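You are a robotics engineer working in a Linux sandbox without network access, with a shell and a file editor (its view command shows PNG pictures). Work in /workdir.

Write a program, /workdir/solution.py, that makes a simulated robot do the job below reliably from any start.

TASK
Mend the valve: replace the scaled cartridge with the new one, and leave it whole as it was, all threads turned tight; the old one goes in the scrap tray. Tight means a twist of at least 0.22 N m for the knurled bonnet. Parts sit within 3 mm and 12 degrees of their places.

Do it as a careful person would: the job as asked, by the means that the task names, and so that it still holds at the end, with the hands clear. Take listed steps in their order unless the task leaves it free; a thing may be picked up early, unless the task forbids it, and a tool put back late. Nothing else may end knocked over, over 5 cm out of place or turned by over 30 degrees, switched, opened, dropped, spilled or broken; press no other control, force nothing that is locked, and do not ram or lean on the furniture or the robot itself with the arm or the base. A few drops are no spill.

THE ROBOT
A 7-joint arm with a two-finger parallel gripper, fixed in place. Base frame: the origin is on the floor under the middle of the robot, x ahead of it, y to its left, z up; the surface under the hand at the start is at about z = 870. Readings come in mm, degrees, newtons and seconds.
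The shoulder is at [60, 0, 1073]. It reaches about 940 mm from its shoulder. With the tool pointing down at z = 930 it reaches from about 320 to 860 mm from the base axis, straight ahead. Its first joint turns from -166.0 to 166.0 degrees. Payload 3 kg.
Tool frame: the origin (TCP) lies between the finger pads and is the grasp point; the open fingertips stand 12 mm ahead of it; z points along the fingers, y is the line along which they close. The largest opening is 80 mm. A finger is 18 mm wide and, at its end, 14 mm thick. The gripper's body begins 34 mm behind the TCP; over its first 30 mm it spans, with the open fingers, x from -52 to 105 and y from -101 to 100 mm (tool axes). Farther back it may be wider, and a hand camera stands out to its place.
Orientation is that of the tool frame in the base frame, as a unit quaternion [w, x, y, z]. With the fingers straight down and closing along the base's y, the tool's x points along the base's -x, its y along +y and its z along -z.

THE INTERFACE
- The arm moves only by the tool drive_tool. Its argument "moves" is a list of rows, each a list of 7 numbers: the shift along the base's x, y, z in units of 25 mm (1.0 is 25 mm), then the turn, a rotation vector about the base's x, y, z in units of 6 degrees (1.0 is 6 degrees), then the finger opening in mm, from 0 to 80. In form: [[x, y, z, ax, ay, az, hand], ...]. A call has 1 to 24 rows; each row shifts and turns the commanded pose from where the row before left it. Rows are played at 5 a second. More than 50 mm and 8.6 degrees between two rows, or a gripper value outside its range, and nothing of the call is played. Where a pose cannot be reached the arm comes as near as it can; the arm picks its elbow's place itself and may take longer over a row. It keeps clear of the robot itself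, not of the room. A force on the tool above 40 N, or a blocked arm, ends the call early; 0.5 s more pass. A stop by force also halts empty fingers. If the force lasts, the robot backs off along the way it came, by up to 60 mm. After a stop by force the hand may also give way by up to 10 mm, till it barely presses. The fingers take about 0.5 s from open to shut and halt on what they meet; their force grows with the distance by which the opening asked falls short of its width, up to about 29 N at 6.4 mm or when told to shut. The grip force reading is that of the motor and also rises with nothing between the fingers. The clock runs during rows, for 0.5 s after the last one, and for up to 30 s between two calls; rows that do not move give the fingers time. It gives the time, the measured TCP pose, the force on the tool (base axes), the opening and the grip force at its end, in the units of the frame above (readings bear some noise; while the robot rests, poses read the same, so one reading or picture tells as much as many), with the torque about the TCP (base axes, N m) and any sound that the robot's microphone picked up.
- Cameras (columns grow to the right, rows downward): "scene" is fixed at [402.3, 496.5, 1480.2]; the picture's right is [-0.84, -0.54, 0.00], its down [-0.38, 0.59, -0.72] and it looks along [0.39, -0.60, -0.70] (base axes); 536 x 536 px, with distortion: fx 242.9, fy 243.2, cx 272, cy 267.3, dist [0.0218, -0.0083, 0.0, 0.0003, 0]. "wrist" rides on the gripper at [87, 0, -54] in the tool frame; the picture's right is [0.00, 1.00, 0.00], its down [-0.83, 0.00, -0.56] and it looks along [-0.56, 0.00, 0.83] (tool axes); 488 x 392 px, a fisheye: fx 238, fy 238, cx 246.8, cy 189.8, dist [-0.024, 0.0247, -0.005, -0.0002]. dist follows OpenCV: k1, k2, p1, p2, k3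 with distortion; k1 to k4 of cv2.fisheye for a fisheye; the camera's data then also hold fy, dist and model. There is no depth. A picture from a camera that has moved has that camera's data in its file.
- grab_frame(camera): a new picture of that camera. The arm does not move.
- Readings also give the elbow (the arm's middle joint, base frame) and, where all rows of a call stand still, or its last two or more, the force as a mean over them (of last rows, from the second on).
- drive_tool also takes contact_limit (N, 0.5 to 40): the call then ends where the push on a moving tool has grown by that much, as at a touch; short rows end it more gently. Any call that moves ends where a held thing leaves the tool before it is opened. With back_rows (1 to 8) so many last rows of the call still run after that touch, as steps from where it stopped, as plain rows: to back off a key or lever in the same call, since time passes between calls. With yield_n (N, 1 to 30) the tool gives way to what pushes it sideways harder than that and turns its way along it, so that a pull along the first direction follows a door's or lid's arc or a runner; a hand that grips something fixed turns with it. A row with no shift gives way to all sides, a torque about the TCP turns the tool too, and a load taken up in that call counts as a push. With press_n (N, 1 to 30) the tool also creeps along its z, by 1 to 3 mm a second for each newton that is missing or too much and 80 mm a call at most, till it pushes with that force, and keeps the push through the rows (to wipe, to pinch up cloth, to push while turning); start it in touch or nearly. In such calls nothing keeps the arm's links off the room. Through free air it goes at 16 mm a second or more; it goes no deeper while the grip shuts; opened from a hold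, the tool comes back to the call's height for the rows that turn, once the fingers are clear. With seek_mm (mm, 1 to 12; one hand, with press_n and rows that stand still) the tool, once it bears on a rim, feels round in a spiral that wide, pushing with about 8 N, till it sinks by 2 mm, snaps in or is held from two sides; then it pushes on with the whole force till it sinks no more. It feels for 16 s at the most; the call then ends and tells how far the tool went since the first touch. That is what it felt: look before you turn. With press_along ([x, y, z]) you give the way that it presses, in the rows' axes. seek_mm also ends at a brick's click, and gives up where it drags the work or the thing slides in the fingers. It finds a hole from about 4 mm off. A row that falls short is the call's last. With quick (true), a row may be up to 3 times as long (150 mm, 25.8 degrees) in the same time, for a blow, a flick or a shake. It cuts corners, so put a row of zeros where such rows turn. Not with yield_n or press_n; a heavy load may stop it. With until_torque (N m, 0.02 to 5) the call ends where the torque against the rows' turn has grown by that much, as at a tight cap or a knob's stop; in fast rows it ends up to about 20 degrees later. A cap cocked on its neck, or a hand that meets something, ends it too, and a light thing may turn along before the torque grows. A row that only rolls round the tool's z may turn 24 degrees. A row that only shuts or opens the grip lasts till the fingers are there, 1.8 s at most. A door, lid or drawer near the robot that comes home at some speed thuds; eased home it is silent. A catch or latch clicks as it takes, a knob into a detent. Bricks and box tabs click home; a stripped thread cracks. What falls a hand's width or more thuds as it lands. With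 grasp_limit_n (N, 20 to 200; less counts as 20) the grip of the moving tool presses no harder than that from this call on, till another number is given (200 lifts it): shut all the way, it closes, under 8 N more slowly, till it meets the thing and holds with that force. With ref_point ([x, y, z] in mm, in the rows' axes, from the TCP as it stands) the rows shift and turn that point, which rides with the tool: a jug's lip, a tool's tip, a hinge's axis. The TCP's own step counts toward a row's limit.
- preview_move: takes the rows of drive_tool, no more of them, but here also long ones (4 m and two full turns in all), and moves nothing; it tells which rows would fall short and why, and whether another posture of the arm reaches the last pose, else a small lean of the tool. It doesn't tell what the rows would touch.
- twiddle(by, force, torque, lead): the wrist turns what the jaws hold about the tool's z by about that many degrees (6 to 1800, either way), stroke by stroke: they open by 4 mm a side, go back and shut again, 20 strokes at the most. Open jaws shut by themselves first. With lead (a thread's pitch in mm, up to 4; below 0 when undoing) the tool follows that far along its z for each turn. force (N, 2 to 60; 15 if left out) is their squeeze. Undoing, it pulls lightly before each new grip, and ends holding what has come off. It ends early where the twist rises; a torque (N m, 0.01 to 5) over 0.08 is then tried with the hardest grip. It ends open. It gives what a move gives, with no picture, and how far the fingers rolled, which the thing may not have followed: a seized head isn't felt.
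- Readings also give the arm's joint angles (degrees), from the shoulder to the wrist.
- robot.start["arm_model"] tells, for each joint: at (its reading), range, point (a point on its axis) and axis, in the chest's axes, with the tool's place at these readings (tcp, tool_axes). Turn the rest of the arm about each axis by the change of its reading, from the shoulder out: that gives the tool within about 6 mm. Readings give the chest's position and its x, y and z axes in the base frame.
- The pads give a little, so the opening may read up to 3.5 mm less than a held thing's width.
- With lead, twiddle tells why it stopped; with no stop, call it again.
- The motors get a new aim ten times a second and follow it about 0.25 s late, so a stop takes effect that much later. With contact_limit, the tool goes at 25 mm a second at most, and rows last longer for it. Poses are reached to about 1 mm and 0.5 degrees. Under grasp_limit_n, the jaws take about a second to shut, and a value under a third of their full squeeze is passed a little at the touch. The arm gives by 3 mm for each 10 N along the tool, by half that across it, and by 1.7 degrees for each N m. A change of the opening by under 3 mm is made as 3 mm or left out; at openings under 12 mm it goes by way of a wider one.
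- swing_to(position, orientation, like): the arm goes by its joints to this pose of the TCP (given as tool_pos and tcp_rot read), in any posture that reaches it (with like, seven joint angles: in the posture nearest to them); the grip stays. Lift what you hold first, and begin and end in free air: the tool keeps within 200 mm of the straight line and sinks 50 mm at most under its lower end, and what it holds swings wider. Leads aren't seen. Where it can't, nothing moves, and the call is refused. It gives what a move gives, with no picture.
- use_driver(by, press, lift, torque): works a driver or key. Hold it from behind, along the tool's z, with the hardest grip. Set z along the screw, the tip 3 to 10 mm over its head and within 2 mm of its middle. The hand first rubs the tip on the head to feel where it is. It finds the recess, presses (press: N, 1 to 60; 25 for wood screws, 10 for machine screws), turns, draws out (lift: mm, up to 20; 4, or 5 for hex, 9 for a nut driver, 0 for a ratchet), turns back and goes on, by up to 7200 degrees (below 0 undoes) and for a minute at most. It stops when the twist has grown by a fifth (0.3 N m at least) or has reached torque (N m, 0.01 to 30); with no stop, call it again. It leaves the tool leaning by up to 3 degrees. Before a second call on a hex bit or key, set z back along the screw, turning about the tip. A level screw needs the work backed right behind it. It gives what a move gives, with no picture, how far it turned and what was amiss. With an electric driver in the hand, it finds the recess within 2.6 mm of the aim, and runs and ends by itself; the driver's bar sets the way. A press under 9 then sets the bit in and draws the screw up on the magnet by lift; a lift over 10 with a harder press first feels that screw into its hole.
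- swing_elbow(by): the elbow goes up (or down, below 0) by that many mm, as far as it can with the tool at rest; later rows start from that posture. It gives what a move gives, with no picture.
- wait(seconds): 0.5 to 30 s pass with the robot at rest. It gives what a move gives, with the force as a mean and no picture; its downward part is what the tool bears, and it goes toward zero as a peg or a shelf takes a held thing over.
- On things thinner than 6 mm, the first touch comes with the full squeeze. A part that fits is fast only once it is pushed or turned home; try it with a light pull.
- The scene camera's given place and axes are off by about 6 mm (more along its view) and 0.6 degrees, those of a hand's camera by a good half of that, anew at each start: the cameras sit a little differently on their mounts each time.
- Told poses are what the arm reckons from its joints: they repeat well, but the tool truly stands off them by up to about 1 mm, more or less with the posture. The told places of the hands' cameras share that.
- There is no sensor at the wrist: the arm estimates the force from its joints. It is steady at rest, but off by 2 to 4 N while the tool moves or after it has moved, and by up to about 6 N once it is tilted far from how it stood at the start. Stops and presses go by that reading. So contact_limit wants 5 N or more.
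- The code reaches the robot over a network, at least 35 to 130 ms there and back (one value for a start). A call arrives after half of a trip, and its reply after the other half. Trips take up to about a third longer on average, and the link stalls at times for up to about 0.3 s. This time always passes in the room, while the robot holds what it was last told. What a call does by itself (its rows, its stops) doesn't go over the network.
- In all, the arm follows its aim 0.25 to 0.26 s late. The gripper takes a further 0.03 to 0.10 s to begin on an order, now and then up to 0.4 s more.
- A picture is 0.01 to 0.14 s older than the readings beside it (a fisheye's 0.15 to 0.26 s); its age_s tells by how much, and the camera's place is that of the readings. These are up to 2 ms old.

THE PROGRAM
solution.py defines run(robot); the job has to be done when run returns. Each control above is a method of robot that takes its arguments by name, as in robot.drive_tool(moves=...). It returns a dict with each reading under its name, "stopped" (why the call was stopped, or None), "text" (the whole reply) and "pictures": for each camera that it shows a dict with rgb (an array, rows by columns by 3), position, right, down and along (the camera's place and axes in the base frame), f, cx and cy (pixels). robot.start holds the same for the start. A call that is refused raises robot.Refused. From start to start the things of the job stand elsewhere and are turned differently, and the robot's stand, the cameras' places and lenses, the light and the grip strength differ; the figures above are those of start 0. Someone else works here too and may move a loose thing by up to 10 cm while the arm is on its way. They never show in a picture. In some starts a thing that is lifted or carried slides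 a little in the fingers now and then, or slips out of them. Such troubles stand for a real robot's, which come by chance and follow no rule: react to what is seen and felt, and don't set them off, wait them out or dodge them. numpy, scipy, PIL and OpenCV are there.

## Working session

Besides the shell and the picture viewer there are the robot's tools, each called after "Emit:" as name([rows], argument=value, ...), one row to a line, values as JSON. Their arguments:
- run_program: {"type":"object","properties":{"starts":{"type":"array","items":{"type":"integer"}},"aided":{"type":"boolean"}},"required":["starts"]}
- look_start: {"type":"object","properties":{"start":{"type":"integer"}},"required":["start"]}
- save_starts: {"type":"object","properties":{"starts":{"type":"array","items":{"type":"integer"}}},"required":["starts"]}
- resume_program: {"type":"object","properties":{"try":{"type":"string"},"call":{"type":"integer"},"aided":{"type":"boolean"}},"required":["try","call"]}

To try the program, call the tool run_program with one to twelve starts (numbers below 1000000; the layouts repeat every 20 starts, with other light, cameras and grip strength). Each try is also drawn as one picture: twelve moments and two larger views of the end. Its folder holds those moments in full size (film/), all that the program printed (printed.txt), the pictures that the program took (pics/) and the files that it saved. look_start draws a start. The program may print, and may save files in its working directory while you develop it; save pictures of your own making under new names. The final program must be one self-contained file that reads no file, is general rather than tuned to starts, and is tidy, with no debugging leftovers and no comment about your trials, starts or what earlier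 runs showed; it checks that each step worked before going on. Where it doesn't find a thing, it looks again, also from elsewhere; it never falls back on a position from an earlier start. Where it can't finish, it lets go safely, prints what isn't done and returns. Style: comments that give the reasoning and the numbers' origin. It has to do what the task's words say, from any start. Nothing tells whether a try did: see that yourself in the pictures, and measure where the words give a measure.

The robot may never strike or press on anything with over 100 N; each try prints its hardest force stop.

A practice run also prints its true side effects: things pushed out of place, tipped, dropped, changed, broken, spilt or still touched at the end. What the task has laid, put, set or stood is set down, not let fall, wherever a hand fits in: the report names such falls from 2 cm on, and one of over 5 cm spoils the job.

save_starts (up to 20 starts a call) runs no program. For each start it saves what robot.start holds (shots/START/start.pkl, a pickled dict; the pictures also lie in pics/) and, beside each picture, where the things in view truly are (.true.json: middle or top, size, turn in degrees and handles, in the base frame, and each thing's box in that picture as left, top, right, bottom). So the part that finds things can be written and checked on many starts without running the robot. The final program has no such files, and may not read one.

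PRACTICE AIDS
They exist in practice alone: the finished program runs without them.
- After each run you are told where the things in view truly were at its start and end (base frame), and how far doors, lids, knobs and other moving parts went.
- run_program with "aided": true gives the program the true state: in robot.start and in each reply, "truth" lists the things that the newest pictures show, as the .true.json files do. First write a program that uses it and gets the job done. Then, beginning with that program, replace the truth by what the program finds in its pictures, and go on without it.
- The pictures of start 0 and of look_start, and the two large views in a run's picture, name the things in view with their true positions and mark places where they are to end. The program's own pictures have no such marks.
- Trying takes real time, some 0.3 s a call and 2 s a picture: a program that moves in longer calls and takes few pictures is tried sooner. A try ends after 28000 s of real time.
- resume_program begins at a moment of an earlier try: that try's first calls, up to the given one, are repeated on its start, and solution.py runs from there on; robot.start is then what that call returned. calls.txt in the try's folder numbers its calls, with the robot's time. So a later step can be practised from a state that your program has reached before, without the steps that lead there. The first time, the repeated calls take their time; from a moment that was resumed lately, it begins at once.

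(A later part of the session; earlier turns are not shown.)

```bash
cd /workdir && ls && cat mk.sh sm.sh rl.sh && wc -l src/*.py
```

```text
__pycache__
a.png
aided.py
b.png
body.py
cand.py
exp1.py
fallen.pkl
final_v1.py
final_v2.py
g0.pkl
g1.pkl
g1.py
g2.py
g3.py
geo.py
handv.py
jobs.pkl
lg.sh
lib.py
m_scene0.png
m_scene1.png
m_wrist0.png
m_wrist1.png
mc_new.pkl
mc_old.pkl
mk.sh
mont.py
mounts.pkl
o0.txt
o1.txt
pics
rec.py
rl.sh
runs
shots
sm.sh
solution.py
src
src_v1
src_v2
src_v3
src_v4
src_v5
start0
t1.py
t10.py
t11.py
t12.py
t13.py
t14.py
t15.py
t16.py
t17.py
t18.py
t19.py
t2.py
t20.py
t21.py
t22.py
t23.py
t24.py
t25.py
t26.py
t27.py
t28.py
t29.py
t3.py
t30.py
t31.py
t32.py
t33.py
t34.py
t35.py
t36.py
t37.py
t4.py
t40.py
t41.py
t42.out
t42.py
t43.py
t44.py
t45.py
t46.py
t47.py
t48.py
t49.py
t5.py
t6.py
t7.py
t8.py
t9.py
tab.py
trayitems.pkl
#!/bin/sh
# mk.sh [final | drop keys...]
cd /workdir
if [ "$1" = final ]; then cat src/a_vision.py src/b_arm.py src/c_job.py > solution.py; else cat src/a_vision.py src/b_arm.py src/c_job.py src/z_dev.py > solution.py; echo "DROPS = '$*'.split()" >> solution.py; fi
python3 -c "import solution"
#!/bin/sh
# sm.sh run : short summary of a dev log
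grep -v "fit find" runs/$1/log.txt | grep -E '^(>>|<<|!!|DROP)' | grep -E 'DROP|!!|<< locate|<< handiest|<< way_to_room [0-9]|>> set_down|>> (scrap|fit_new|put_on|take_off)' | sed 's/, /,/g' | cut -c1-${2:-110}
#!/bin/sh
# rl.sh run : the strokes of each roll
grep -v "fit find" runs/$1/log.txt | awk '/>> roll /,/(<<|!!) roll /' | grep -E ' (10r conta|1r ) |^<< roll ' | sed -E 's/, /,/g; s/K\[[^ ]* //; s/ V\[[^ ]*//; s/stopped in row/STOP/; s/: the .*//' | cut -c1-150
  586 src/a_vision.py
  170 src/b_arm.py
  819 src/c_job.py
  160 src/z_dev.py
 1735 total
```

```bash
cd /workdir && cat src/c_job.py
```

```text
# --------------------------------------------------------------------- job

LOOK_HEIGHT = BENCH + 190   # the fingertips clear even a cartridge stuck on the rim
TALL = BENCH + 258          # just over the lamp, the tallest thing in reach
# Tool places and headings from which the camera takes in the whole work area.
SURVEYS = (((520, 120), 0), ((500, 330), 20), ((500, -120), -10), ((560, 220), 90), ((440, 100), 0))
SURVEY_HEIGHT = BENCH + 350
OVERVIEWS = ((-40, -130), (-40, 190), (-40, 0))     # tool places, from the valve
STEM_GRIP = 55.5        # TCP over a cartridge's foot: the fingertips 1.5 mm over its shoulder
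BONNET_GRIP = 19.0      # TCP over the bonnet's foot: the fingertips stay off the valve's body
BONNET_WIDTH = 2 * BONNET.radius
BONNET_OPENING = 66.0
# Tilted further at a part on the bench, the camera or the wrist would touch it.
LEAST_TILT, MOST_TILT = -33, 42
TILTS = (0, 10, -10, 18, -18, 26, -26, LEAST_TILT, MOST_TILT)
ROOMY = 250             # a hand pose that is more awkward than this is a tight fit
CLEARANCE = 14.0        # under a carried part, which may slide down in the jaws by 10 mm
STROKE = 215.0          # of the wrist, well inside its range
DRAG = 0.35             # the valve stands loose on the bench, and spins at about this twist
PRESS = 4.5             # aimed this much lower, the gripping hand holds it down with some 12 N
# 0.22 N m is asked for; half as much again covers the reading's error.
TIGHT = 0.33
NUDGE = 2.0             # once seated, the twist grows by 0.1 N m over this angle
# Offsets (x, y and turn) at which a part is offered to the valve until it goes on.
# The first comes twice, as each try measures the grip anew; the others span the aim's error.
OFFERS = ((0, 0, 0), (0, 0, 0), (1.3, 0, 0), (-1.3, 0, 0), (0, 1.3, 0), (0, -1.3, 0), (0, 0, 5), (0, 0, -5))
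ATTEMPTS = 5            # at each step of the job
LONGEST_ROLL = 44.0     # fingertips that start 6 mm behind a lying part's crest run off it after this

# `doubt` ranks a grasp against others, in the unit of Job.awkwardness.
Grasp = namedtuple("Grasp", "tool opening width doubt", defaults=[0])
Held = namedtuple("Held", "part grip")      # `grip`: the part's pose in the tool frame


def footings(grip):
    """The ways to put down a part held so: the hand's tilt, the lean at which
    the part comes to rest (0 or 90), and by how much it has yet to settle."""
    for tilt in range(MOST_TILT, LEAST_TILT, -6):
        lean = (hand((0, 0, 0), 0, tilt) @ grip).lean
        for rest in (0, 90):
            if abs(lean - rest) <= SETTLES:
                yield tilt, rest, abs(lean - rest)


def suits_tray(grip):
    """Whether a cartridge held so can be put into the tray: upright, or lying if
    it is held by its ends. Across a lying one, the jaws are wider than the tray."""
    return abs(grip.axes[1, 2]) > 0.8 or any(rest == 0 for _, rest, _ in footings(grip))


def stem_grasps(pose, turns=range(0, 360, 90)):
    """Ways to take an upright cartridge by its stem; by default, by the flats."""
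    for tilt in (0, 10, -10, 18, -18, 26, -26):
        # Tilted, a corner of each fingertip dips by half the finger's width.
        dip = FINGER_WIDTH / 2 * np.sin(np.radians(abs(tilt)))
        for turn in turns:
            yield Grasp(hand(pose @ (0, 0, STEM_GRIP + dip), pose.yaw + turn, tilt), 30, STEM_WIDTH)


def loose_grasps(part, pose):
    """Ways to take a part in any pose, where it does not matter how it is keyed:
    across its body, by its stem if it stands, or by its ends if it lies."""
    if pose.lean < 8 and part is not BONNET:
        yield from stem_grasps(pose.shifted(z=1.5), range(0, 360, 15))
    along, width = bearing(pose.axes[:, 2]), 2 * part.radius
    if abs(pose.lean - 90) > 82:
        holds = [(heading, part.hold, width, 0) for heading in range(0, 360, 15)]
    else:
        holds = [(along + turn, part.hold, width, 0) for turn in (0, 180)]
    if abs(pose.lean - 90) < 10:
        holds += [(along + turn, part.length / 2, part.length, 0) for turn in (90, 270)]
        # Jaws that come askew turn a lying cartridge into line as they shut.
        holds += [(along + turn + skew, part.hold - 8, width, skew)
                  for turn in (0, 180) for skew in (-30, -15, 15, 30) if part is not BONNET]
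    for heading, height, width, skew in holds:
        span = (width + FINGER_WIDTH * np.sin(np.radians(abs(skew)))) / np.cos(np.radians(skew))
        # The fingertips reach up to 15 mm below the TCP.
        for lift in (19, 23):
            at = pose @ (0, 0, height)
            at[2] = max(at[2], hull(part, pose)[:, 2].min() + lift)
            for tilt in TILTS:
                for play in (16, 9):
                    doubt = abs(skew) + (lift - 19) / 2 + 2 * (16 - play)
                    yield Grasp(hand(at, heading, tilt), span + play, width, doubt)


class Job:
    def __init__(self, robot):
        self.robot = robot
        self.arm = Arm(robot)
        self.mount = Pose()     # where the camera truly sits, in its told frame
        self.valve = None       # as last seen
        self.axis = None        # the valve's pose for turning the bonnet
        self.valve_top = CARTRIDGE_SEAT + STEM_TOP
        self.tray = None
        self.clutter = None
        self.overviews = []     # (tool place, view) of the untouched bench
        self.seen = {}          # part -> its last known pose off the valve
        self.held = None
        self.hindered = []      # tool poses that the fingers could not sink to
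        self.unscrewed = 0.0    # the bonnet's angle from its seat

    # ---- getting about

    def obstacles(self, but=None):
        """The known things as upright columns: rows of x, y, radius and top."""
        x, y, top = (self.valve @ VALVE_COLUMNS[:, [0, 1, 3]]).T
        columns = [np.c_[x, y, VALVE_COLUMNS[:, 2], top], (*self.valve.at[:2], 26, self.valve_top)]
        if self.tray:
            columns.append(np.insert(tray_rim(self.tray, 2), 2, 3, axis=1))
        for part, pose in self.seen.items():
            if part is not but:
                columns.append((*middle(part, pose)[:2], part.radius + 10 * (pose.lean > 45),
                                hull(part, pose)[:, 2].max()))
        return np.vstack(columns)

    def awkwardness(self, tool, opening, but=None, load=np.zeros((0, 3))):
        """A cost for a tool pose; infinite if the hand, or the points of its
        load, do not fit in there. Its unit is one degree of tilt."""
        points = tool @ hand_points(opening)
        if points[:, 2].min() < BENCH + 1.5 or strain(tool) > SWING:
            return np.inf
        x, y, radius, top = self.obstacles(but).T
        both = np.vstack([points, load])
        beside = np.hypot(both[:, :1] - x, both[:, 1:2] - y) - radius
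        gaps = np.maximum(beside, both[:, 2:] - top).min(0)
        # Poses are good to about 2 mm. A tighter fit is a last resort, and never
        # one with the tray's thin rim.
        if np.any(gaps < np.where(radius > 10, -3, 2.5)):
            return np.inf
        squeeze = max(0, 15 - gaps.min()) + 100 * (5.5 - gaps.min()) * (gaps.min() < 2.5)
        # Clutter is of unknown height: the lower the hand is over it, the worse.
        # Only the fingers may go as low as the stone samples' 16 mm.
        over = points[self.clutter.under(points)]
        if np.any((over[:, 2] < BENCH + 20) & (np.linalg.norm(over - tool.at, axis=1) > 70)):
            return np.inf
        risk = 15 * len(over) / len(points) + BENCH + 70 - over[:, 2].min(initial=BENCH + 70)
        risk += 200 * np.sum(self.clutter.under(points, tall=True))
        stretch = max(0, apart(tool @ (0, 0, -210), (0, 0)) - 790)      # of the arm, out to its wrist
        return (180 - tool.lean) + squeeze + risk + stretch + strain(tool) / 30

    def best_reachable(self, options, what):
        """From (cost, tool poses, option), the cheapest option at which the arm
        can come down to all those poses."""
        for cost, tools, option in sorted(options, key=lambda one: one[0])[:100]:
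            if np.isfinite(cost) and all(self.arm.reaches(tool.at_height(LOOK_HEIGHT), tool) for tool in tools):
                return option
        raise NoRoom(f"there is no room for the hand to {what}")

    def clear_height(self, tool):
        """The TCP's height at which the hand may pass a tool pose. A part is
        carried no higher than need be, so that it cannot fall far."""
        points = tool @ hand_points(self.arm.reading["grip_width"])
        over_tall = tool.at[2] + TALL - points[self.clutter.under(points, tall=True), 2].min(initial=np.inf)
        if not self.held:
            return max(tool.at[2], LOOK_HEIGHT, over_tall)
        points = np.vstack([points, hull(self.held.part, tool @ self.held.grip)])
        x, y, radius, top = self.obstacles().T
        near = np.hypot(points[:, :1] - x, points[:, 1:2] - y) < radius + 20
        # The tray may have been moved anywhere, and the cloth is 60 mm high.
        ground = np.maximum(np.max(near * top, 1), np.where(self.clutter.under(points), BENCH + 60, TRAY_RIM))
        return max(tool.at[2] + np.max(ground + CLEARANCE - points[:, 2]), over_tall)

    def travel(self, tool):
        """Go to a tool pose by a way that clears everything on the bench."""
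        step = 25 if self.held else 45
        way = between(self.arm.pose, tool, 0.8 * step, 7.5)
        # Go up one step early and down one late, and never dip in between.
        heights = ndimage.maximum_filter1d([self.clear_height(pose) for pose in way], 3)
        heights = np.minimum(np.maximum.accumulate(heights), np.maximum.accumulate(heights[::-1])[::-1])
        way = [pose.at_height(height) for pose, height in zip(way, heights)]
        if abs(heights[0] - self.arm.pose.at[2]) > 3:
            self.arm.goto(way[0], step=step)
        self.arm.goto(*way[1:], step=step)
        if abs(heights[-1] - tool.at[2]) > 3:
            self.arm.goto(tool, step=step)

    # ---- looking

    def picture(self):
        return self.robot.grab_frame(camera="wrist")["pictures"]["wrist"]

    def look(self):
        view = View(self.picture(), self.mount)
        for finger in finger_points(self.arm.reading["grip_width"]):
            view.hide(self.arm.pose @ finger)
        return view

    def look_at(self, place, headings=range(0, 360, 15)):
        """A view from almost straight above a place, at the handiest heading."""
        tools = [hand(within_reach(place, LOOK_HEIGHT), heading) @ Pose((-40, 0, 0)) for heading in headings]
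        now = heading_of(self.arm.pose)
        self.travel(min(tools, key=lambda tool: self.awkwardness(tool, 0) + abs(heading_of(tool) - now) / 30))
        return self.look()

    def go_high(self, place, heading=0):
        """Go to where the camera has a wide view."""
        if self.arm.pose.at[2] < SURVEY_HEIGHT - 30:
            self.arm.goto(self.arm.pose.at_height(SURVEY_HEIGHT - 30))
        self.arm.goto(hand(within_reach(place, SURVEY_HEIGHT), heading))

    def survey_for(self, finder, name):
        """Look for something from one place after another."""
        for place, heading in SURVEYS:
            self.go_high(place, heading)
            found = finder(self.look())
            if found:
                return found
        raise Mishap(f"the {name} was not found")

    def get_bearings(self):
        """Find the valve, find on it how the camera sits on its mount, and note
        how the bench looks before anything is touched."""
        self.valve = self.survey_for(find_valve, "valve")
        places = self.valve.at[:2] + np.array(OVERVIEWS)
        wide, close = [], []
        for place in places:
            self.go_high(place)
            wide.append(self.picture())
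        for turn in (-45, 35, 115):
            tool = hand(self.valve.at_height(LOOK_HEIGHT).at, easy_heading(self.valve.at) + turn)
            self.arm.goto(tool.at_height(self.arm.pose.at[2]), tool)
            close.append(self.picture())
        found = calibrate(wide[-1:] + close, self.valve)
        if found.support < 0.45:
            raise Mishap("the valve does not show clearly")
        self.valve = self.axis = found.pose
        self.mount = found.correction
        views = [View(picture, self.mount) for picture in wide]
        self.overviews = list(zip(places, views))
        self.clutter = Clutter(views[-1], self.valve.at)
        self.tray = find_tray(views[1]) or self.survey_for(find_tray, "tray")
        for place in islice(leads(NEW, views, views, self.valve.at), 1):
            self.seen[NEW] = Pose(place).at_height(BENCH)

    def look_at_valve(self):
        """Measure the valve afresh, from across its pipes; returns the view."""
        for _ in range(3):
            before = self.valve
            view = self.look_at(before.at, (before.yaw - 90, before.yaw + 90))
            self.valve = find_valve(view) or self.survey_for(find_valve, "valve")
            # The jaws drag the loose valve to where it is believed to be, so
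            # following each look's error would make it creep.
            if apart(self.valve.at, self.axis.at) > 4:
                self.axis = self.valve
            if apart(self.valve.at, before.at) < 10 and apart(self.arm.pose.at, self.valve.at) < 60:
                return view
        raise Mishap("the valve does not show clearly")

    def look_at_tray(self):
        """Measure the tray afresh, from across it; returns how far it has moved."""
        first = self.tray
        for _ in range(3):
            before = self.tray
            view = self.look_at(before.at, (before.yaw - 90, before.yaw + 90))
            self.tray = find_tray(view) or self.survey_for(find_tray, "tray")
            if apart(self.tray.at, before.at) < 25:
                return apart(self.tray.at, first.at)
        raise Mishap("the tray does not show clearly")

    def in_tray(self, part, pose):
        x, y, _ = self.tray.inverse() @ middle(part, pose)
        return abs(x) < TRAY_SIZE[0] / 2 - 12 and abs(y) < TRAY_SIZE[1] / 2 - 12

    def examine(self, part, place):
        """The pose of a part that rests near a place in any way, or None."""
        if self.clutter.under(place[None], tall=True):
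            return None     # the fingers would strike what stands there
        # As the hand turns over the place, the camera circles it. This high up,
        # the gripper's body passes over the tallest things on the bench.
        views = []
        for turn in (-126, -42, 42, 126):
            self.travel(hand(within_reach(place, LOOK_HEIGHT + 35), easy_heading(place) + turn))
            views.append(self.look())
        # The valve's neck has much the outline of a part: only what is on it counts.
        pose = find_fallen(views, part, place, NECK_TOP if apart(place, self.valve.at) < 40 else BENCH + 8)
        return pose and at_rest(part, pose, TRAY_FLOOR if self.in_tray(part, pose) else BENCH)

    def sightings(self, part):
        """Try to find a loose part: where it was last, then wherever the bench
< truncated lines 283-503 >
...est:
                    # The next grasp needs much room, also if the part rolls a little.
                    pose = tool @ grip
                    tools.append(hand(pose @ (0, 0, part.hold), bearing(pose.axes[:, 2]) + 180, LEAST_TILT)
                                 .at_height(BENCH + 23))
                    after = [self.awkwardness(tools[1] @ Pose((0, roll, 0)), 2 * part.radius + 16, part)
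                             for roll in (-10, 10)]
                    cost += 500 + np.mean(np.minimum(after, 500))
                options.append((cost - merit, tools, tool))
        self.set_down(self.best_reachable(options, f"put the {part.name} down"))

    def stand_up(self, part):
        """Find a loose part, and stand it on the bench if it is not; returns its pose.

        The hand turns it by a quarter at a time: it is taken with the camera's
        side low and put down with that side high.
        """
        for _ in range(6):
            pose = self.locate(part)
            if pose.lean < 1 and pose.at[2] < BENCH + 3:
                return Pose(pose.at)
            pose = self.roll_out(part, pose)

            def left_to_turn(grasp):
                return 3 * min((rest + unsettled for _, rest, unsettled in footings(grasp.tool.inverse() @ pose)),
                               default=np.inf)

            self.pick(part, pose, self.handiest(part, loose_grasps(part, pose), left_to_turn))
            self.park()
        raise Mishap(f"the {part.name} could not be stood up")

    def bring_over_valve(self, yaw):
        """Carry the held part over the valve, turned by `yaw` from it, and measure
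        both in one picture, so that the camera's and the arm's errors drop out."""
        for _ in range(3):
            self.travel(self.tool_for(self.valve.at_height(self.valve_top + CLEARANCE) @ Pose(axes=spin(z=yaw))))
            view = self.look()
            self.check_grip(view)
            view.hide(hull(self.held.part, self.held_pose()))
            found = fit(VALVE, self.valve, [view], (1, 1, 0, 0, 0, 0.2))
            if found.support > 0.35:
                self.valve = found.pose
                return
            self.look_at_valve()
        raise Mishap("the valve does not show clearly")

    def feed(self, goal, entry, slack):
        """Lower the held part on to the valve until it is within `slack` of `goal`.

        `entry` is the height at which its foot could first touch. If it is
        held up on the way, it is lifted and offered again.
        """
        for x, y, turn in OFFERS:
            target = goal.shifted(x, y) @ Pose(axes=spin(z=turn))
            self.arm.settle(self.tool_for(target.at_height(entry + 4)), self.held.grip.at)
            self.arm.feel_down(self.tool_for(target).at[2] - 7)
            if self.held_pose().at[2] < goal.at[2] + slack:
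                return
            self.arm.rise(entry + 4 - self.held_pose().at[2], rest=1)
            self.check_grip(self.look())
        raise Mishap(f"the {self.held.part.name} does not go on to the valve")

    # ---- the bonnet's thread

    def bonnet_pose(self):
        return self.axis.at_height(BONNET_SEAT + PITCH * np.clip(self.unscrewed, 0, THREAD) / 360)

    def take_bonnet_on_valve(self, heading):
        pose = self.bonnet_pose()
        grasp = Grasp(hand(pose @ (0, 0, BONNET_GRIP), heading), BONNET_OPENING, BONNET_WIDTH)
        self.arm.open(grasp.opening)
        self.travel(grasp.tool.at_height(LOOK_HEIGHT))
        self.close_on(BONNET, pose, grasp)
        self.held = None    # it is gripped, but the valve still bears it

    def regrip(self, heading):
        """Take the bonnet anew at a heading, at the height its thread has brought it to."""
        self.arm.open(BONNET_OPENING)
        self.arm.roll(heading - heading_of(self.arm.pose))
        self.arm.rise(self.bonnet_pose().at[2] + BONNET_GRIP - self.arm.pose.at[2])
        self.arm.grip(BONNET_WIDTH)

    def across_pipes(self):
        """The handier of the two headings at which the camera sees both pipes."""
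        easy = easy_heading(self.valve.at)
        return easy + wrap(2 * (self.valve.yaw + 90 - easy)) / 2

    def loosen(self):
        """Break the gripped bonnet free, and see that the valve stays behind."""
        for press in (PRESS, 2 * PRESS, 3 * PRESS):
            # The twist is gone after some 15 degrees; a little more without
            # pressing shows whether it is.
            self.arm.rise(-press)
            self.arm.roll(24, step=2)
            self.arm.rise(press)
            self.arm.roll(12, step=4, rest=1)
            valve = find_valve(self.look())
            if not valve:
                raise Mishap("the valve does not show clearly")
            spun = wrap(valve.yaw - self.valve.yaw)
            if spun < 6:
                self.unscrewed = 36 - spun
                return
            self.arm.roll(-spun, step=4)
        raise Mishap("the valve turns along with the bonnet")

    def pull_off(self):
        """Try the gripped bonnet with a pull. It weighs 1.5 N and the valve over 13 N."""
        unloaded = self.arm.load()
        self.arm.rise(5.5, step=2)
        if self.arm.load() < unloaded - 6:
            self.arm.rise(-5.5, step=2)
            return False
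        self.held = Held(BONNET, Pose((0, 0, BONNET_GRIP), DOWN))
        return True

    def unscrew(self):
        """Turn the bonnet off, stroke by stroke; ends holding it."""
        self.take_bonnet_on_valve(self.across_pipes() - 36)
        if self.unscrewed < 30:
            self.loosen()
        # A bonnet that is let go at the thread's end catches there: it can be
        # pulled off, but turning it further drags the valve round. So the pull
        # comes first, and the last stroke runs well past that end.
        at_end = self.unscrewed >= THREAD
        for _ in range(14):
            if at_end and self.pull_off():
                return
            self.regrip(easy_heading(self.valve.at) - STROKE / 2)
            left = max(THREAD + 105 - self.unscrewed, 120)
            stroke = left / np.ceil(left / STROKE)
            if stroke == left:
                self.arm.rise(1.5)
            turned = self.arm.roll(stroke, until_torque=DRAG)
            self.unscrewed += turned
            at_end = stroke == left or turned < stroke - 10
        raise Mishap("the bonnet does not come off")

    def tighten(self):
        """One stroke of small steps, until the twist rises; ends open.
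        Returns the twist that the jaws were last putting on the bonnet."""
        self.arm.rise(-PRESS)
        twists = []
        while len(twists) * NUDGE < STROKE:
            self.arm.play([(0, 0, -PITCH * NUDGE / 360, 0, 0, -NUDGE)])
            self.unscrewed = max(self.unscrewed - NUDGE, 0)
            twists.append(self.arm.reading["moment"][2])
            # The wrist's own friction, 0.15 N m at the most, is in the reading.
            idle = min(np.median(twists[:-6]), 0.15) if len(twists) > 12 else 0.15
            if len(twists) >= 3 and np.mean(twists[-3:]) - idle > TIGHT:
                break
        # The reading's error changes with each move but holds at rest, so
        # its fall as the jaws open is the true twist.
        self.arm.open(BONNET_OPENING)
        return twists[-1] - self.arm.reading["moment"][2]

    def screw_down(self):
        """Run the bonnet down its thread and tighten it; returns the twist."""
        first = easy_heading(self.valve.at) + STROKE / 2
        # Fast strokes stop 70 degrees short of the seat: met at speed, it
        # would spin the valve. For the same reason they end at any drag.
        drags = 0
        while self.unscrewed > 75 and drags < 2:
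            self.regrip(first)
            left = self.unscrewed - 70
            stroke = left / np.ceil(left / STROKE)
            self.arm.rise(-PITCH * stroke / 360)
            turned = -self.arm.roll(-stroke, until_torque=DRAG)
            self.unscrewed -= turned
            drags = drags + 1 if turned < min(stroke - 10, 40) else 0
        for _ in range(9):
            self.regrip(first)
            twist = self.tighten()
            if twist > TIGHT:
                self.retreat()
                return twist
        raise Mishap("the bonnet does not get tight")

    # ---- the steps of the job; each can be begun again after a mishap

    def take_off_bonnet(self):
        view = self.look_at_valve()
        if height_on_valve(view, self.valve, BONNET, BONNET_SEAT) is None:
            self.stand_up(BONNET)
        else:
            self.unscrew()
            self.park()
        if not cartridge_in(self.look_at_valve(), self.valve):
            raise Mishap("the bonnet is still on")

    def is_home(self, part, view):
        """Whether this cartridge is in the valve, and all the way down."""
        if cartridge_in(view, self.valve) is not part:
            return False
        height = height_on_valve(view, self.valve, part, CARTRIDGE_SEAT)
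        return height is not None and abs(height) < 4

    def lay_in_tray(self):
        for _ in range(3):
            options = [(cost, [tool], tool) for cost, tool, _ in self.placings(self.tray.at)]
            tool = self.best_reachable(options, "reach into the tray")
            self.travel(tool.shifted(z=TRAY_RIM + CLEARANCE - TRAY_FLOOR))
            view = self.look()
            view.hide(hull(OLD, self.held_pose()))
            if tray_is_at(view, self.tray) or self.look_at_tray() < 8:
                return self.set_down(tool)
        raise Mishap("the tray does not stay in its place")

    def scrap_old_cartridge(self):
        if NEW in self.seen:    # the way to the tray leads past it
            self.locate(NEW)
        self.look_at_tray()
        if self.is_home(OLD, self.look_at_valve()):
            pose = self.valve.at_height(CARTRIDGE_SEAT)
            self.valve_top = NECK_TOP
            grasp = self.handiest(OLD, stem_grasps(pose), lambda g: abs(heading_of(g.tool) - self.across_pipes()) / 10)
            self.arm.open(grasp.opening)
            self.travel(grasp.tool.at_height(LOOK_HEIGHT))
            self.close_on(OLD, pose, grasp)
            self.arm.rise(NECK_TOP + CLEARANCE - CARTRIDGE_SEAT)
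        else:
            # If it fell into the tray, it gets one try at being set down properly.
            fell = OLD not in self.seen
            pose = self.locate(OLD)
            if self.in_tray(OLD, pose) and not fell:
                return
            pose = self.roll_out(OLD, pose)
            # A grasp that does not suit the tray means a detour by a bare place on the bench.
            grasp = self.handiest(OLD, loose_grasps(OLD, pose), lambda g: 0 if suits_tray(g.tool.inverse() @ pose) else 200)
            self.pick(OLD, pose, grasp)
        self.lay_in_tray()
        self.look_at_tray()
        if not self.in_tray(OLD, self.locate(OLD)):
            raise Mishap("the old cartridge is not in the tray")

    def fit_new_cartridge(self):
        view = self.look_at_valve()
        if cartridge_in(view, self.valve) is OLD:
            raise Mishap("the old cartridge is still in the valve")
        if not self.is_home(NEW, view):
            pose = self.stand_up(NEW)
            keyed = find_key(self.look_at(pose.at), pose)
            if not keyed:
                raise Mishap("the new cartridge's mark does not show")

            def at_valve(grasp):
                return self.awkwardness(self.valve.at_height(LOOK_HEIGHT) @ keyed.inverse() @ grasp.tool, 30)

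            self.pick(NEW, keyed, self.handiest(NEW, stem_grasps(keyed), at_valve))
            self.bring_over_valve(0)
            # If the lug missed the slot, it would stay over 20 mm too high.
            self.feed(self.valve.at_height(CARTRIDGE_SEAT), NECK_TOP, 11)
            self.let_go()
            if not self.is_home(NEW, self.look_at_valve()):
                raise Mishap("the new cartridge is not home")
        self.valve_top = CARTRIDGE_SEAT + STEM_TOP

    def put_on_bonnet(self):
        if height_on_valve(self.look_at_valve(), self.valve, BONNET, BONNET_SEAT) is None:
            pose = self.stand_up(BONNET)
            self.pick(BONNET, pose, self.handiest(BONNET, loose_grasps(BONNET, pose)))
            yaw = self.held_pose().yaw + self.across_pipes() - heading_of(self.arm.pose) - self.valve.yaw
            self.unscrewed = THREAD
            self.bring_over_valve(yaw)
            # The thread's first turn holds it up 3 mm, until the jaws let go; the neck's rim would by 9.
            self.feed(self.valve.at_height(self.bonnet_pose().at[2] + 3) @ Pose(axes=spin(z=yaw)), self.valve_top, 3.5)
            self.arm.open(BONNET_OPENING)
            self.held = None
            self.arm.settle(hand(self.bonnet_pose() @ (0, 0, BONNET_GRIP), heading_of(self.arm.pose)))
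        else:
            self.take_bonnet_on_valve(self.across_pipes())
        twist = self.screw_down()
        height = height_on_valve(self.look_at_valve(), self.valve, BONNET, BONNET_SEAT)
        if height is None or height > 2:
            raise Mishap("the bonnet is not down")
        print(f"The bonnet is tight, at {twist:.2f} N m.")

    def recover(self):
        """Put down what the hand holds, and take the hand clear."""
        for left in reversed(range(4)):
            with suppress(Mishap, self.robot.Refused):
                if self.held and self.arm.gripped:
                    if left:
                        return self.park()
                    self.arm.feel_down(BENCH + 20, step=3)      # whatever lies below must do
                self.arm.open(min(self.arm.reading["grip_width"] + 14, 80))
                return self.retreat()

    def attempt(self, step):
        """Do a step, beginning it again after each mishap. False if it never works."""
        for _ in range(ATTEMPTS):
            try:
                step()
                return True
            except (Mishap, self.robot.Refused) as mishap:
                print(f"Trouble: {mishap}.")
                self.recover()
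        return False


def run(robot):
    job = Job(robot)
    undone = {job.get_bearings: "find the valve and the tray",
              job.take_off_bonnet: "take the bonnet off",
              job.scrap_old_cartridge: "put the old cartridge in the tray",
              job.fit_new_cartridge: "fit the new cartridge",
              job.put_on_bonnet: "screw the bonnet on tight"}
    # An old cartridge that fell where the other parts keep the hand from it
    # does not hold up the repair: it gets another turn once they are gone.
    for step in [*undone, job.scrap_old_cartridge]:
        if step in undone and job.attempt(step):
            del undone[step]
        elif step != job.scrap_old_cartridge:
            break
    with suppress(Mishap, robot.Refused):
        job.go_high(job.arm.pose.at)    # leave the hand well clear
    print("Not done: " + "; ".join(undone.values()) + "." if undone else "The valve is mended.")
```

```bash
cd /workdir && sed -n 280,400p src/c_job.py
```

```text
    def sightings(self, part):
        """Try to find a loose part: where it was last, then wherever the bench
        has changed. Yields a pose or None for each try."""
        last = self.seen.pop(part, None)
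        if last:
            place = middle(part, last)
            yield find_standing(self.look_at(place), part, place) if last.lean < 1 else self.examine(part, place)
        views = []
        for place, _ in self.overviews:
            self.go_high(place)
            views.append(self.look())
            for other, pose in self.seen.items():
                views[-1].hide(hull(other._replace(radius=other.radius + 4), pose))
        places = islice(leads(part, views, [view for _, view in self.overviews], self.valve.at), 4)
        # The valve has changed in any case, so it comes last.
        for place in sorted(places, key=lambda place: apart(place, self.valve.at) < 40):
            yield self.examine(part, place)

    def locate(self, part):
        for pose in filter(None, self.sightings(part)):
            self.seen[part] = pose
            return pose
        raise Mishap(f"the {part.name} was not found")

    def check_grip(self, view):
        """Measure how the held part sits in the jaws: it may have slid or swung
        in the plane of the pads."""
        part, grip = self.held
        tool = self.arm.pose
        # The fingers hide a cartridge's top. Without its O-ring in the fit, that
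        # would pass for the foot of one that has slid down.
        drums = [part.body, *(part.marks if part is BONNET else [O_RING])]
        fits = []
        for starts in (grid([0], [0, 4, 8], [0]), grid([-4, 0, 4], [0, 6], [-10, 0, 10])):
            fits += [fit(drums, tool @ Pose((x, 0, z), spin(y=tilt)) @ grip, [view],
                         (3, 0.5, 3, 0.5, 4, 0), tool, (6, 4, 2, 2)) for x, z, tilt in starts]
            # Of fits that are about as good, the one that swung least is the likeliest.
            found = max(fits, key=lambda one: one.support - 0.015 * ((tool @ grip).inverse() @ one.pose).lean)
            if found.support > 0.5:
                break
        if found.support > 0.4:
            self.held = Held(part, tool.inverse() @ found.pose)

    # ---- handling

    def handiest(self, part, grasps, further=lambda grasp: 0):
        """The best of some grasps; `further` adds the cost of what is to follow."""
        def cost(grasp):
            failures = sum(apart(tool.at, grasp.tool.at) < 15 and abs(tool.axes[:, 1] @ grasp.tool.axes[:, 1]) > 0.95
                           for tool in self.hindered)
            return self.awkwardness(grasp.tool, grasp.opening, part) + further(grasp) + grasp.doubt + 150 * failures

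        return self.best_reachable([(cost(grasp), [grasp.tool], grasp) for grasp in grasps], f"take the {part.name}")

    def close_on(self, part, pose, grasp):
        """From just over a part, sink round it and shut the jaws."""
        top = hull(part, pose)[:, 2].max()
        self.arm.settle(grasp.tool.at_height(top + 18))
        self.arm.feel_down(grasp.tool.at[2], step=4)
        if self.arm.pose.at[2] > grasp.tool.at[2] + 2.5:
            # If a finger has landed on something low, the upper 10 mm of a standing bonnet will do.
            if part is not BONNET or pose.lean > 8 or self.arm.pose.at[2] > top + 1:
                self.hindered.append(grasp.tool)
                raise Mishap(f"the fingers met something at the {part.name}")
            self.arm.rise(2, rest=1)
        self.arm.grip(grasp.width)
        # The jaws have turned the part square to them, and drawn it to their middle.
        grip = self.arm.pose.inverse() @ pose
        axis = grip.axes[:, 2]
        square = unit(axis * ((0, 1, 0) if abs(axis[1]) > 0.8 else (1, 0, 1)))
        grip = Pose(axes=spin(*np.degrees(np.cross(axis, square)))) @ grip
        self.held = Held(part, grip.shifted(y=-(grip @ (0, 0, part.length / 2))[1]))

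    def pick(self, part, pose, grasp):
        """Take a loose part, after a last look in case it was moved."""
        self.arm.open(grasp.opening)
        self.travel(grasp.tool.shifted(z=55))
        found = fit([part.body], pose, [self.look()], (3, 3, 0.5, 0, 0, 0), reaches=(7, 4, 2))
        if found.support < 0.3 or apart(found.pose.at, pose.at) > 3:
            raise Mishap(f"the {part.name} has moved")
        self.close_on(part, pose, grasp)
        del self.seen[part]
        self.arm.rise(8, rest=1)
        self.check_grip(self.look())

    def has_room(self, part, pose):
        return any(self.awkwardness(grasp.tool, grasp.opening, part) < ROOMY for grasp in loose_grasps(part, pose))

    def way_to_room(self, part, pose, way):
        """How far a lying part has to go one way until the hand has room for it,
        with up to 20 mm to spare. Infinite if something stops it before that."""
        x, y, radius, _ = self.obstacles(part).T
        roomy = []
        for distance in range(10, 111, 10):
            there = pose.shifted(*distance * way)
            points = hull(part, there)
            # It may graze what it lay against. It may also run on by itself, so
            # the bench's edge has to be 60 mm further off.
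            if len(roomy) == 3 or np.min(np.hypot(points[:, :1] - x, points[:, 1:2] - y) - radius) < -4 \
                    or self.clutter.floor[self.clutter.cells(points + 60 * way)].any():
                break
            if self.has_room(part, there):
                roomy.append(distance)
        return max(roomy, default=np.inf)

    def roll(self, part, pose):
        """Roll a lying part towards more room, under the tips of the shut fingers."""
        across = unit(np.cross(pose.axes[:, 2], (0, 0, 1)))
        options = []
        for way in (across, -across):
            distance = self.way_to_room(part, pose, way)
            stroke = way * min(distance, LONGEST_ROLL)
            touch = middle(part, pose) + (0, 0, part.radius - 1) - 6 * way
            for heading, tilt in grid(range(0, 360, 15), TILTS):
                # Tilted, the fingertips touch with their lower edge.
                tool = hand(touch, heading, tilt) @ Pose((np.sign(tilt) * FINGER_WIDTH / 2, 0, -12))
                ends = [tool, tool.shifted(*stroke).shifted(z=-PRESS)]
                cost = 4 * distance + sum(self.awkwardness(end, 0, part) for end in ends)
                options.append((cost, ends, (tool, stroke)))
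        tool, stroke = self.best_reachable(options, f"roll the {part.name}")
```

```bash
cd /workdir && sed -n 400,510p src/c_job.py
```

```text
        tool, stroke = self.best_reachable(options, f"roll the {part.name}")
        self.arm.open(0)
        self.travel(tool.shifted(z=18))
        self.arm.settle(tool.shifted(z=10))
        self.arm.feel_down(tool.at[2] - 3)
        self.arm.rise(-PRESS)
        self.arm.play([(*stroke / 10, 0, 0, 0)] * 10, contact_limit=20)
        # It rolls half as far as the fingers go, but slides along once its lug is down.
        self.seen[part] = pose.shifted(*0.75 * stroke)
        self.retreat()

    def roll_out(self, part, pose):
        """Get a part that lies in a corner out to where the hand has room, as
        far as that can be done; returns its pose then."""
        for _ in range(6):
            if abs(pose.lean - 90) > 10 or self.has_room(part, pose):
                break
            try:
                self.roll(part, pose)
            except NoRoom:
                break
            pose = self.locate(part)
        return pose

    def held_pose(self):
        return self.arm.pose @ self.held.grip

    def tool_for(self, pose):
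        """The tool pose that puts the held part at a pose."""
        return pose @ self.held.grip.inverse()

    def placings(self, at):
        """Ways to put the held part down at a place: the cost of each, the tool
        pose, and the lean at which the part comes to rest."""
        part, grip = self.held
        now = heading_of(self.arm.pose)
        for tilt, rest, unsettled in footings(grip):
            for heading in range(0, 360, 15):
                tool = hand((0, 0, 0), heading, tilt)
                points = hull(part, tool @ grip)
                shift = at - (*(tool @ grip @ (0, 0, part.length / 2))[:2], points[:, 2].min())
                tool = tool.shifted(*shift)
                cost = self.awkwardness(tool, self.arm.gripped + 12, part, points + shift)
                if np.isfinite(cost):
                    yield cost + 3 * unsettled + abs(heading_of(tool) - now) / 30, tool, rest

    def let_go(self):
        # The jaws open further for a stem, so that they do not catch its corners.
        self.arm.open(self.arm.gripped + (12 if self.arm.gripped > 20 else 22))
        self.retreat()

    def retreat(self):
        """Take the open hand up and set it straight."""
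        self.held = None
        height = max(self.arm.pose.at[2], LOOK_HEIGHT)
        with suppress(Mishap):      # while it is tilted, the arm may not reach that high
            self.arm.goto(self.arm.pose.at_height(height), step=25)
        straight = hand(self.arm.pose.at, heading_of(self.arm.pose))
        self.arm.goto(straight, straight.at_height(height))

    def set_down(self, tool):
        """Put the held part down and let go, unless it lands on something else."""
        try:
            self.travel(tool.shifted(z=18))
            self.arm.feel_down(tool.at[2] - 10, step=2)
            # It may have slid down in the jaws by 10 mm.
            if not -8 < self.arm.pose.at[2] - tool.at[2] < 13:
                raise Mishap(f"the {self.held.part.name} found no level footing")
        except Mishap:
            if self.arm.gripped:    # no slip, so something is in the way there
                self.clutter.mark(tool.at, 20)
            raise
        part, pose = self.held.part, tool @ self.held.grip
        self.seen[part] = at_rest(part, pose, hull(part, pose)[:, 2].min())
        self.let_go()

    def bare_places(self):
        """Places on bare bench and their merit, the best first: with room all round,
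        near the valve, out of the way to the tray and in easy reach."""
        places = self.clutter.places.reshape(-1, 3)
        # A part that is laid down may roll, so it stays further off the bench's edge.
        room = np.minimum(self.clutter.distances(self.clutter.map),
                          self.clutter.distances(self.clutter.floor) - 25).ravel()
        for x, y, radius, _ in self.obstacles(self.held.part):
            room = np.minimum(room, apart(places.T, (x, y)) - radius)
        to_valve, to_tray, reach = (apart(places.T, to) for to in (self.valve.at, self.tray.at, (0, 0)))
        merit = np.minimum(room, 80) - 0.2 * to_valve + 0.1 * np.minimum(to_tray, 350) - np.maximum(reach - 750, 0)
        merit[(room < 35) | (to_valve > 330) | (reach < 380) | (reach > 800)] = -np.inf
        while np.isfinite(merit.max()):
            place = places[np.argmax(merit)]
            yield place, merit.max()
            merit[apart(places.T, place) < 35] = -np.inf

    def park(self):
        """Put the held part on bare bench: upright if the grip allows that, or
        else lying so that it can be stood up next."""
        part, grip = self.held
        options = []
        for place, merit in self.bare_places():
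            if sum(cost < -merit for cost, _, _ in options) > 20:   # it could not beat these
                break
            for cost, tool, rest in self.placings(place):
                tools = [tool]
                if rest:
                    # The next grasp needs much room, also if the part rolls a little.
                    pose = tool @ grip
                    tools.append(hand(pose @ (0, 0, part.hold), bearing(pose.axes[:, 2]) + 180, LEAST_TILT)
                                 .at_height(BENCH + 23))
                    after = [self.awkwardness(tools[1] @ Pose((0, roll, 0)), 2 * part.radius + 16, part)
                             for roll in (-10, 10)]
                    cost += 500 + np.mean(np.minimum(after, 500))
```

```bash
cd /workdir && cp final_v2.py /tmp/final_v2_keep.py && ls runs | tail -20; cat src/z_dev.py
```

```text
039_start219
040_start220
040_start221
040_start222
040_start223
040_start224
040_start225
040_start226
040_start227
040_start228
040_start229
041_start224
042_start224
043_start224
044_start1
044_start10
044_start14
044_start17
044_start2
044_start5


# ---- development harness (not part of the final program)
import pickle, sys, traceback
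_run = run
_log = None
def LOG(*a):
    print(*a, file=_log); _log.flush()
def _f(x):
    if isinstance(x, Fit): return f'Fit({_f(x.pose)} sup {x.support:.2f})'
    if isinstance(x, Pose): return f'<{np.round(x.at,1).tolist()} yaw {x.yaw:.1f} lean {x.lean:.1f}>'
    if isinstance(x, Part): return x.name
    if isinstance(x, Grasp): return 'Grasp'+_f(x.tool)+f' h {heading_of(x.tool):.0f}'
    if isinstance(x, (float, np.floating)): return f'{x:.2f}'
    if isinstance(x, np.ndarray): return str(np.round(x).tolist())
    if isinstance(x, (int, str, bool, type(None))): return str(x)
    return '.'
class Proxy:
    def __init__(s, r):
        s.r = r; s.start = r.start; s.Refused = r.Refused; s.T = {}; s.n = 0; s.last = r.start; s.job = None; s.calls = 0
    def __getattr__(s, name):
        def call(**k):
            r = getattr(s.r, name)(**k); s.calls += 1
            for x in r.get('truth', []): s.T[x['name']] = x
            tr = ' '.join(f"{n[0].upper()}{[int(v) for v in s.T[n]['centre']]}{s.T[n]['yaw']:.0f}/{s.T[n]['tilt']}".replace(' ', '') for n in ('knurled bonnet', 'scaled cartridge', 'new cartridge') if n in s.T)
            if 'shower valve' in s.T: tr += f" V{[int(v) for v in s.T['shower valve']['centre']]}{s.T['shower valve']['yaw']:.0f}".replace(', ', ',')
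            if name == 'grab_frame':
                s.n += 1; j = s.job
                pickle.dump(dict(pic=r['pictures']['wrist'], truth=dict(s.T), mount=(j.mount.at, j.mount.axes), tool=(j.arm.pose.at, j.arm.pose.axes), valve=j.valve and (j.valve.at, j.valve.axes), held=j.held and (j.held.part.name, j.held.grip.at, j.held.grip.axes), who=sys._getframe(3).f_code.co_name, w=j.arm.reading['grip_width']), open(f'{s.n:02d}.pkl', 'wb'))
                LOG(f'#{s.calls} PIC {s.n}', tr)
            elif 'tool_pos' in r:
                s.last = r; w, x, y, z = r['tcp_rot']; P = Pose(r['tool_pos'], Rotation.from_quat([x, y, z, w]).as_matrix())
                LOG(f"#{s.calls} t{r['t']} {len(k.get('moves', []))}r", ','.join(a[:5] for a in k if a != 'moves'), r['tool_pos'], f'h{heading_of(P):.1f} l{180-P.lean:.1f} F', r['ft_force'], 'Mz', r['moment'][2], 'w', r['grip_width'], tr, (r['stopped'] or '')[:70])
            return r
        return call
def _wrap(cls, name):
    f = getattr(cls, name)
    def g(self, *a, **k):
        LOG('>>', name, *map(_f, a))
        try: r = f(self, *a, **k)
        except Mishap as m: LOG('!!', name, m); raise
        extra = ''
        if name in ('check_grip', 'close_on') and self.held: extra = 'grip ' + _f(self.held.grip) + str(np.round(self.held.grip.axes[:, 2], 3)) + ' part ' + _f(self.held_pose())
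        if name in ('bring_over_valve', 'look_at_valve', 'get_bearings'): extra = 'valve ' + _f(self.valve)
        if name == 'get_bearings': extra += ' mount ' + str(np.round(self.mount.at, 1))
        if name == 'look_at_tray': extra = _f(self.tray)
        LOG('<<', name, _f(r), extra); return r
    g.__name__ = name; setattr(cls, name, g)
for _n in ('get_bearings look_at_valve is_home examine locate look_at_tray check_grip handiest close_on pick set_down park feed loosen pull_off unscrew screw_down tighten take_off_bonnet scrap_old_cartridge fit_new_cartridge put_on_bonnet recover stand_up bring_over_valve check_scrap lay_in_tray roll roll_out way_to_room').split():
    if hasattr(Job, _n): _wrap(Job, _n)
_fit = fit
def fit(*a, **k):
    r = _fit(*a, **k)
    who = sys._getframe(1).f_code.co_name
    if who in ('check_grip', 'bring_over_valve', 'pick', 'find_standing', 'find_fallen'): LOG('     fit', who, _f(r))
    return r
_init = Job.__init__
def _init2(self, robot):
    _init(self, robot); robot.job = self
Job.__init__ = _init2
_cal = calibrate
def calibrate(*a):
    r = _cal(*a); LOG('<< calibrate', _f(r)); return r
_hov = height_on_valve
def height_on_valve(*a):
    r = _hov(*a); LOG('<< height_on_valve', _f(a[2]), _f(r)); return r
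_tia = tray_is_at
def tray_is_at(view, tray):
    r = _tia(view, tray); LOG('<< tray_is_at', bool(r)); return r
DROPS = ()
_goto = Arm.goto
def _dropping_goto(self, *targets, step=45.0):
    j = _proxy.job
    key = j.held and (j.held.part.name[0] + ('2' if j.held.part is BONNET and j.unscrewed == THREAD else ''))
    mode = [m for m in _todo if key and m.rstrip('tT') == key]
    if mode and len(targets) > 4 and apart(targets[0].at, targets[-1].at) > 50:
        _todo.remove(mode[0]); k = int(_rng.uniform(0, 1) * len(targets))
        if mode[0][-1] in 'tT':
            k = int(_rng.uniform(.5, 1) * len(targets)) if key in 'ob' else int(_rng.uniform(0, .4) * len(targets))
            _goto(self, *targets[:k + 1], step=step); p = self.pose
            p = p.shifted(z=25 if mode[0][-1] == 't' else 70); _goto(self, p, step=25)
            rows = []
            with suppress(Mishap): _goto(self, hand(p.at, heading_of(p), _rng.uniform(42, 55)), step=25)
        else:
            rows = self.rows(self.way(targets[:k + 3], step, 8))
            for r in rows[-3:]: r[6] = self.gripped + 10
        rows += [[0, 0, 0, 0, 0, 0, self.gripped + (22 if key in 'on' else 10)]] * 3
        LOG('DROP', key, k); print('DROP', mode[0])
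        for i in range(0, len(rows), 24): self.reading = self.robot.drive_tool(moves=rows[i:i + 24])
        self.play([np.zeros(6)] * 4)
    return _goto(self, *targets, step=step)
Arm.goto = _dropping_goto
_pick = Job.pick
def _dropping_pick(self, part, pose, grasp):
    _pick(self, part, pose, grasp)
    for m in _todo:
        if ':' in m and m[0] == part.name[0].upper() and m[1:].split(':')[1] == str(_proxy.start_id):
            _todo.remove(m); self.arm.rise(float(m[1:].split(':')[0]) - 8, rest=2); LOG('DROP', m); print('DROP', m)
            self.arm.reading = self.robot.drive_tool(moves=[[0, 0, 0, 0, 0, 0, self.arm.gripped + 22]] * 4); self.arm.play([np.zeros(6)] * 4)
Job.pick = _dropping_pick
_pull = Job.pull_off
def _dropping_pull(self):
    r = _pull(self)
    for m in _todo:
        if r and m[0] == 'U':
            _todo.remove(m); self.arm.rise(float(m[1:]), step=20); LOG('DROP', m); print('DROP', m)
            self.arm.reading = self.robot.drive_tool(moves=[[0, 0, 0, 0, 0, 0, self.arm.gripped + 22]] * 4); self.arm.play([np.zeros(6)] * 4)
    return r
Job.pull_off = _dropping_pull
def _plant(self, key):
    m = next((m for m in _todo if m[0] == 'P' and m[1] == key), None)
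    if not m: return
    _todo.remove(m); part, grip = self.held
    where = m[2:] or _rng.choice(['block', 'tray'])
    for _ in range(3000):
        if where == 'tray': at = self.tray @ (_rng.choice([-1, 1]) * _rng.uniform(10, 35), _rng.uniform(-5, 5), _rng.uniform(25, 40))
        else:
            side = np.sign((self.valve.inverse() @ self.tray.at)[1])
            at = self.valve @ (_rng.uniform(-60, 90), side * _rng.uniform(70, 85), _rng.uniform(25, 50))
        tool = hand((0, 0, 0), _rng.uniform(0, 360), _rng.uniform(45, 55)); pts = hull(part, tool @ grip)
        shift = at - (*(tool @ grip @ (0, 0, 21))[:2], pts[:, 2].min()); tool = tool.shifted(*shift)
        if self.awkwardness(tool, 35, part, pts + shift) < 200 and self.arm.reaches(tool.at_height(LOOK_HEIGHT), tool): break
    else: return
    self.travel(tool); LOG('DROP', m, where); print('DROP', m, where)
    self.arm.reading = self.robot.drive_tool(moves=[[0, 0, 0, 0, 0, 0, self.arm.gripped + 22]] * 8); self.arm.play([np.zeros(6)] * 4)
_lay, _bring = Job.lay_in_tray, Job.bring_over_valve
def _lay2(self): _plant(self, 'o'); return _lay(self)
def _bring2(self, yaw): _plant(self, self.held.part.name[0]); return _bring(self, yaw)
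Job.lay_in_tray, Job.bring_over_valve = _lay2, _bring2
GUIDED = False
_leads = leads
def leads(part, views, earlier, centre):
    found = list(islice(_leads(part, views, earlier, centre), 6))
    t = _proxy.T.get({'o': 'scaled cartridge', 'n': 'new cartridge', 'b': 'knurled bonnet'}[part.name[0]])
    LOG('LEADS', part.name, [np.round(p).tolist() for p in found], 'truth', t and t['centre'])
    return iter([np.array(t['centre'])] if GUIDED and views is not earlier else found)
def run(robot):
    global _proxy, _log, _rng, _todo
    _rng = np.random.default_rng(int(abs(robot.start['tool_pos'][0]) * 10) + int(robot.start['pictures']['wrist']['rgb'][100].sum()))
    _todo = list(DROPS)
    _log = open('log.txt', 'w')
    _proxy = Proxy(robot)
    _proxy.start_id = next((int(t['centre'][1]) for t in robot.start.get('truth', []) if t['name'] == 'new cartridge'), 0)
    for m in DROPS:
        if m.startswith('R='):
            sys.path.insert(0, '/workdir'); import rec, types
            S = types.SimpleNamespace(**globals())
            old = rec.job_from(S, m[2:])
            def get_bearings(self):
                for k in 'valve axis mount overviews clutter tray seen'.split(): setattr(self, k, getattr(old, k))
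                self.arm.opening = min(80, round(robot.start['grip_width']))
                if 'out' in DROPS: self.valve_top = NECK_TOP
                if 'fitted' in DROPS: del self.seen[NEW]
                self.recover()
            def take_off_bonnet(self): pass
            Job.get_bearings, Job.take_off_bonnet = get_bearings, take_off_bonnet
    if 'nobonnet' in DROPS:
        def put_on_bonnet(self): pass
        Job.put_on_bonnet = put_on_bonnet
    _run(_proxy)
```

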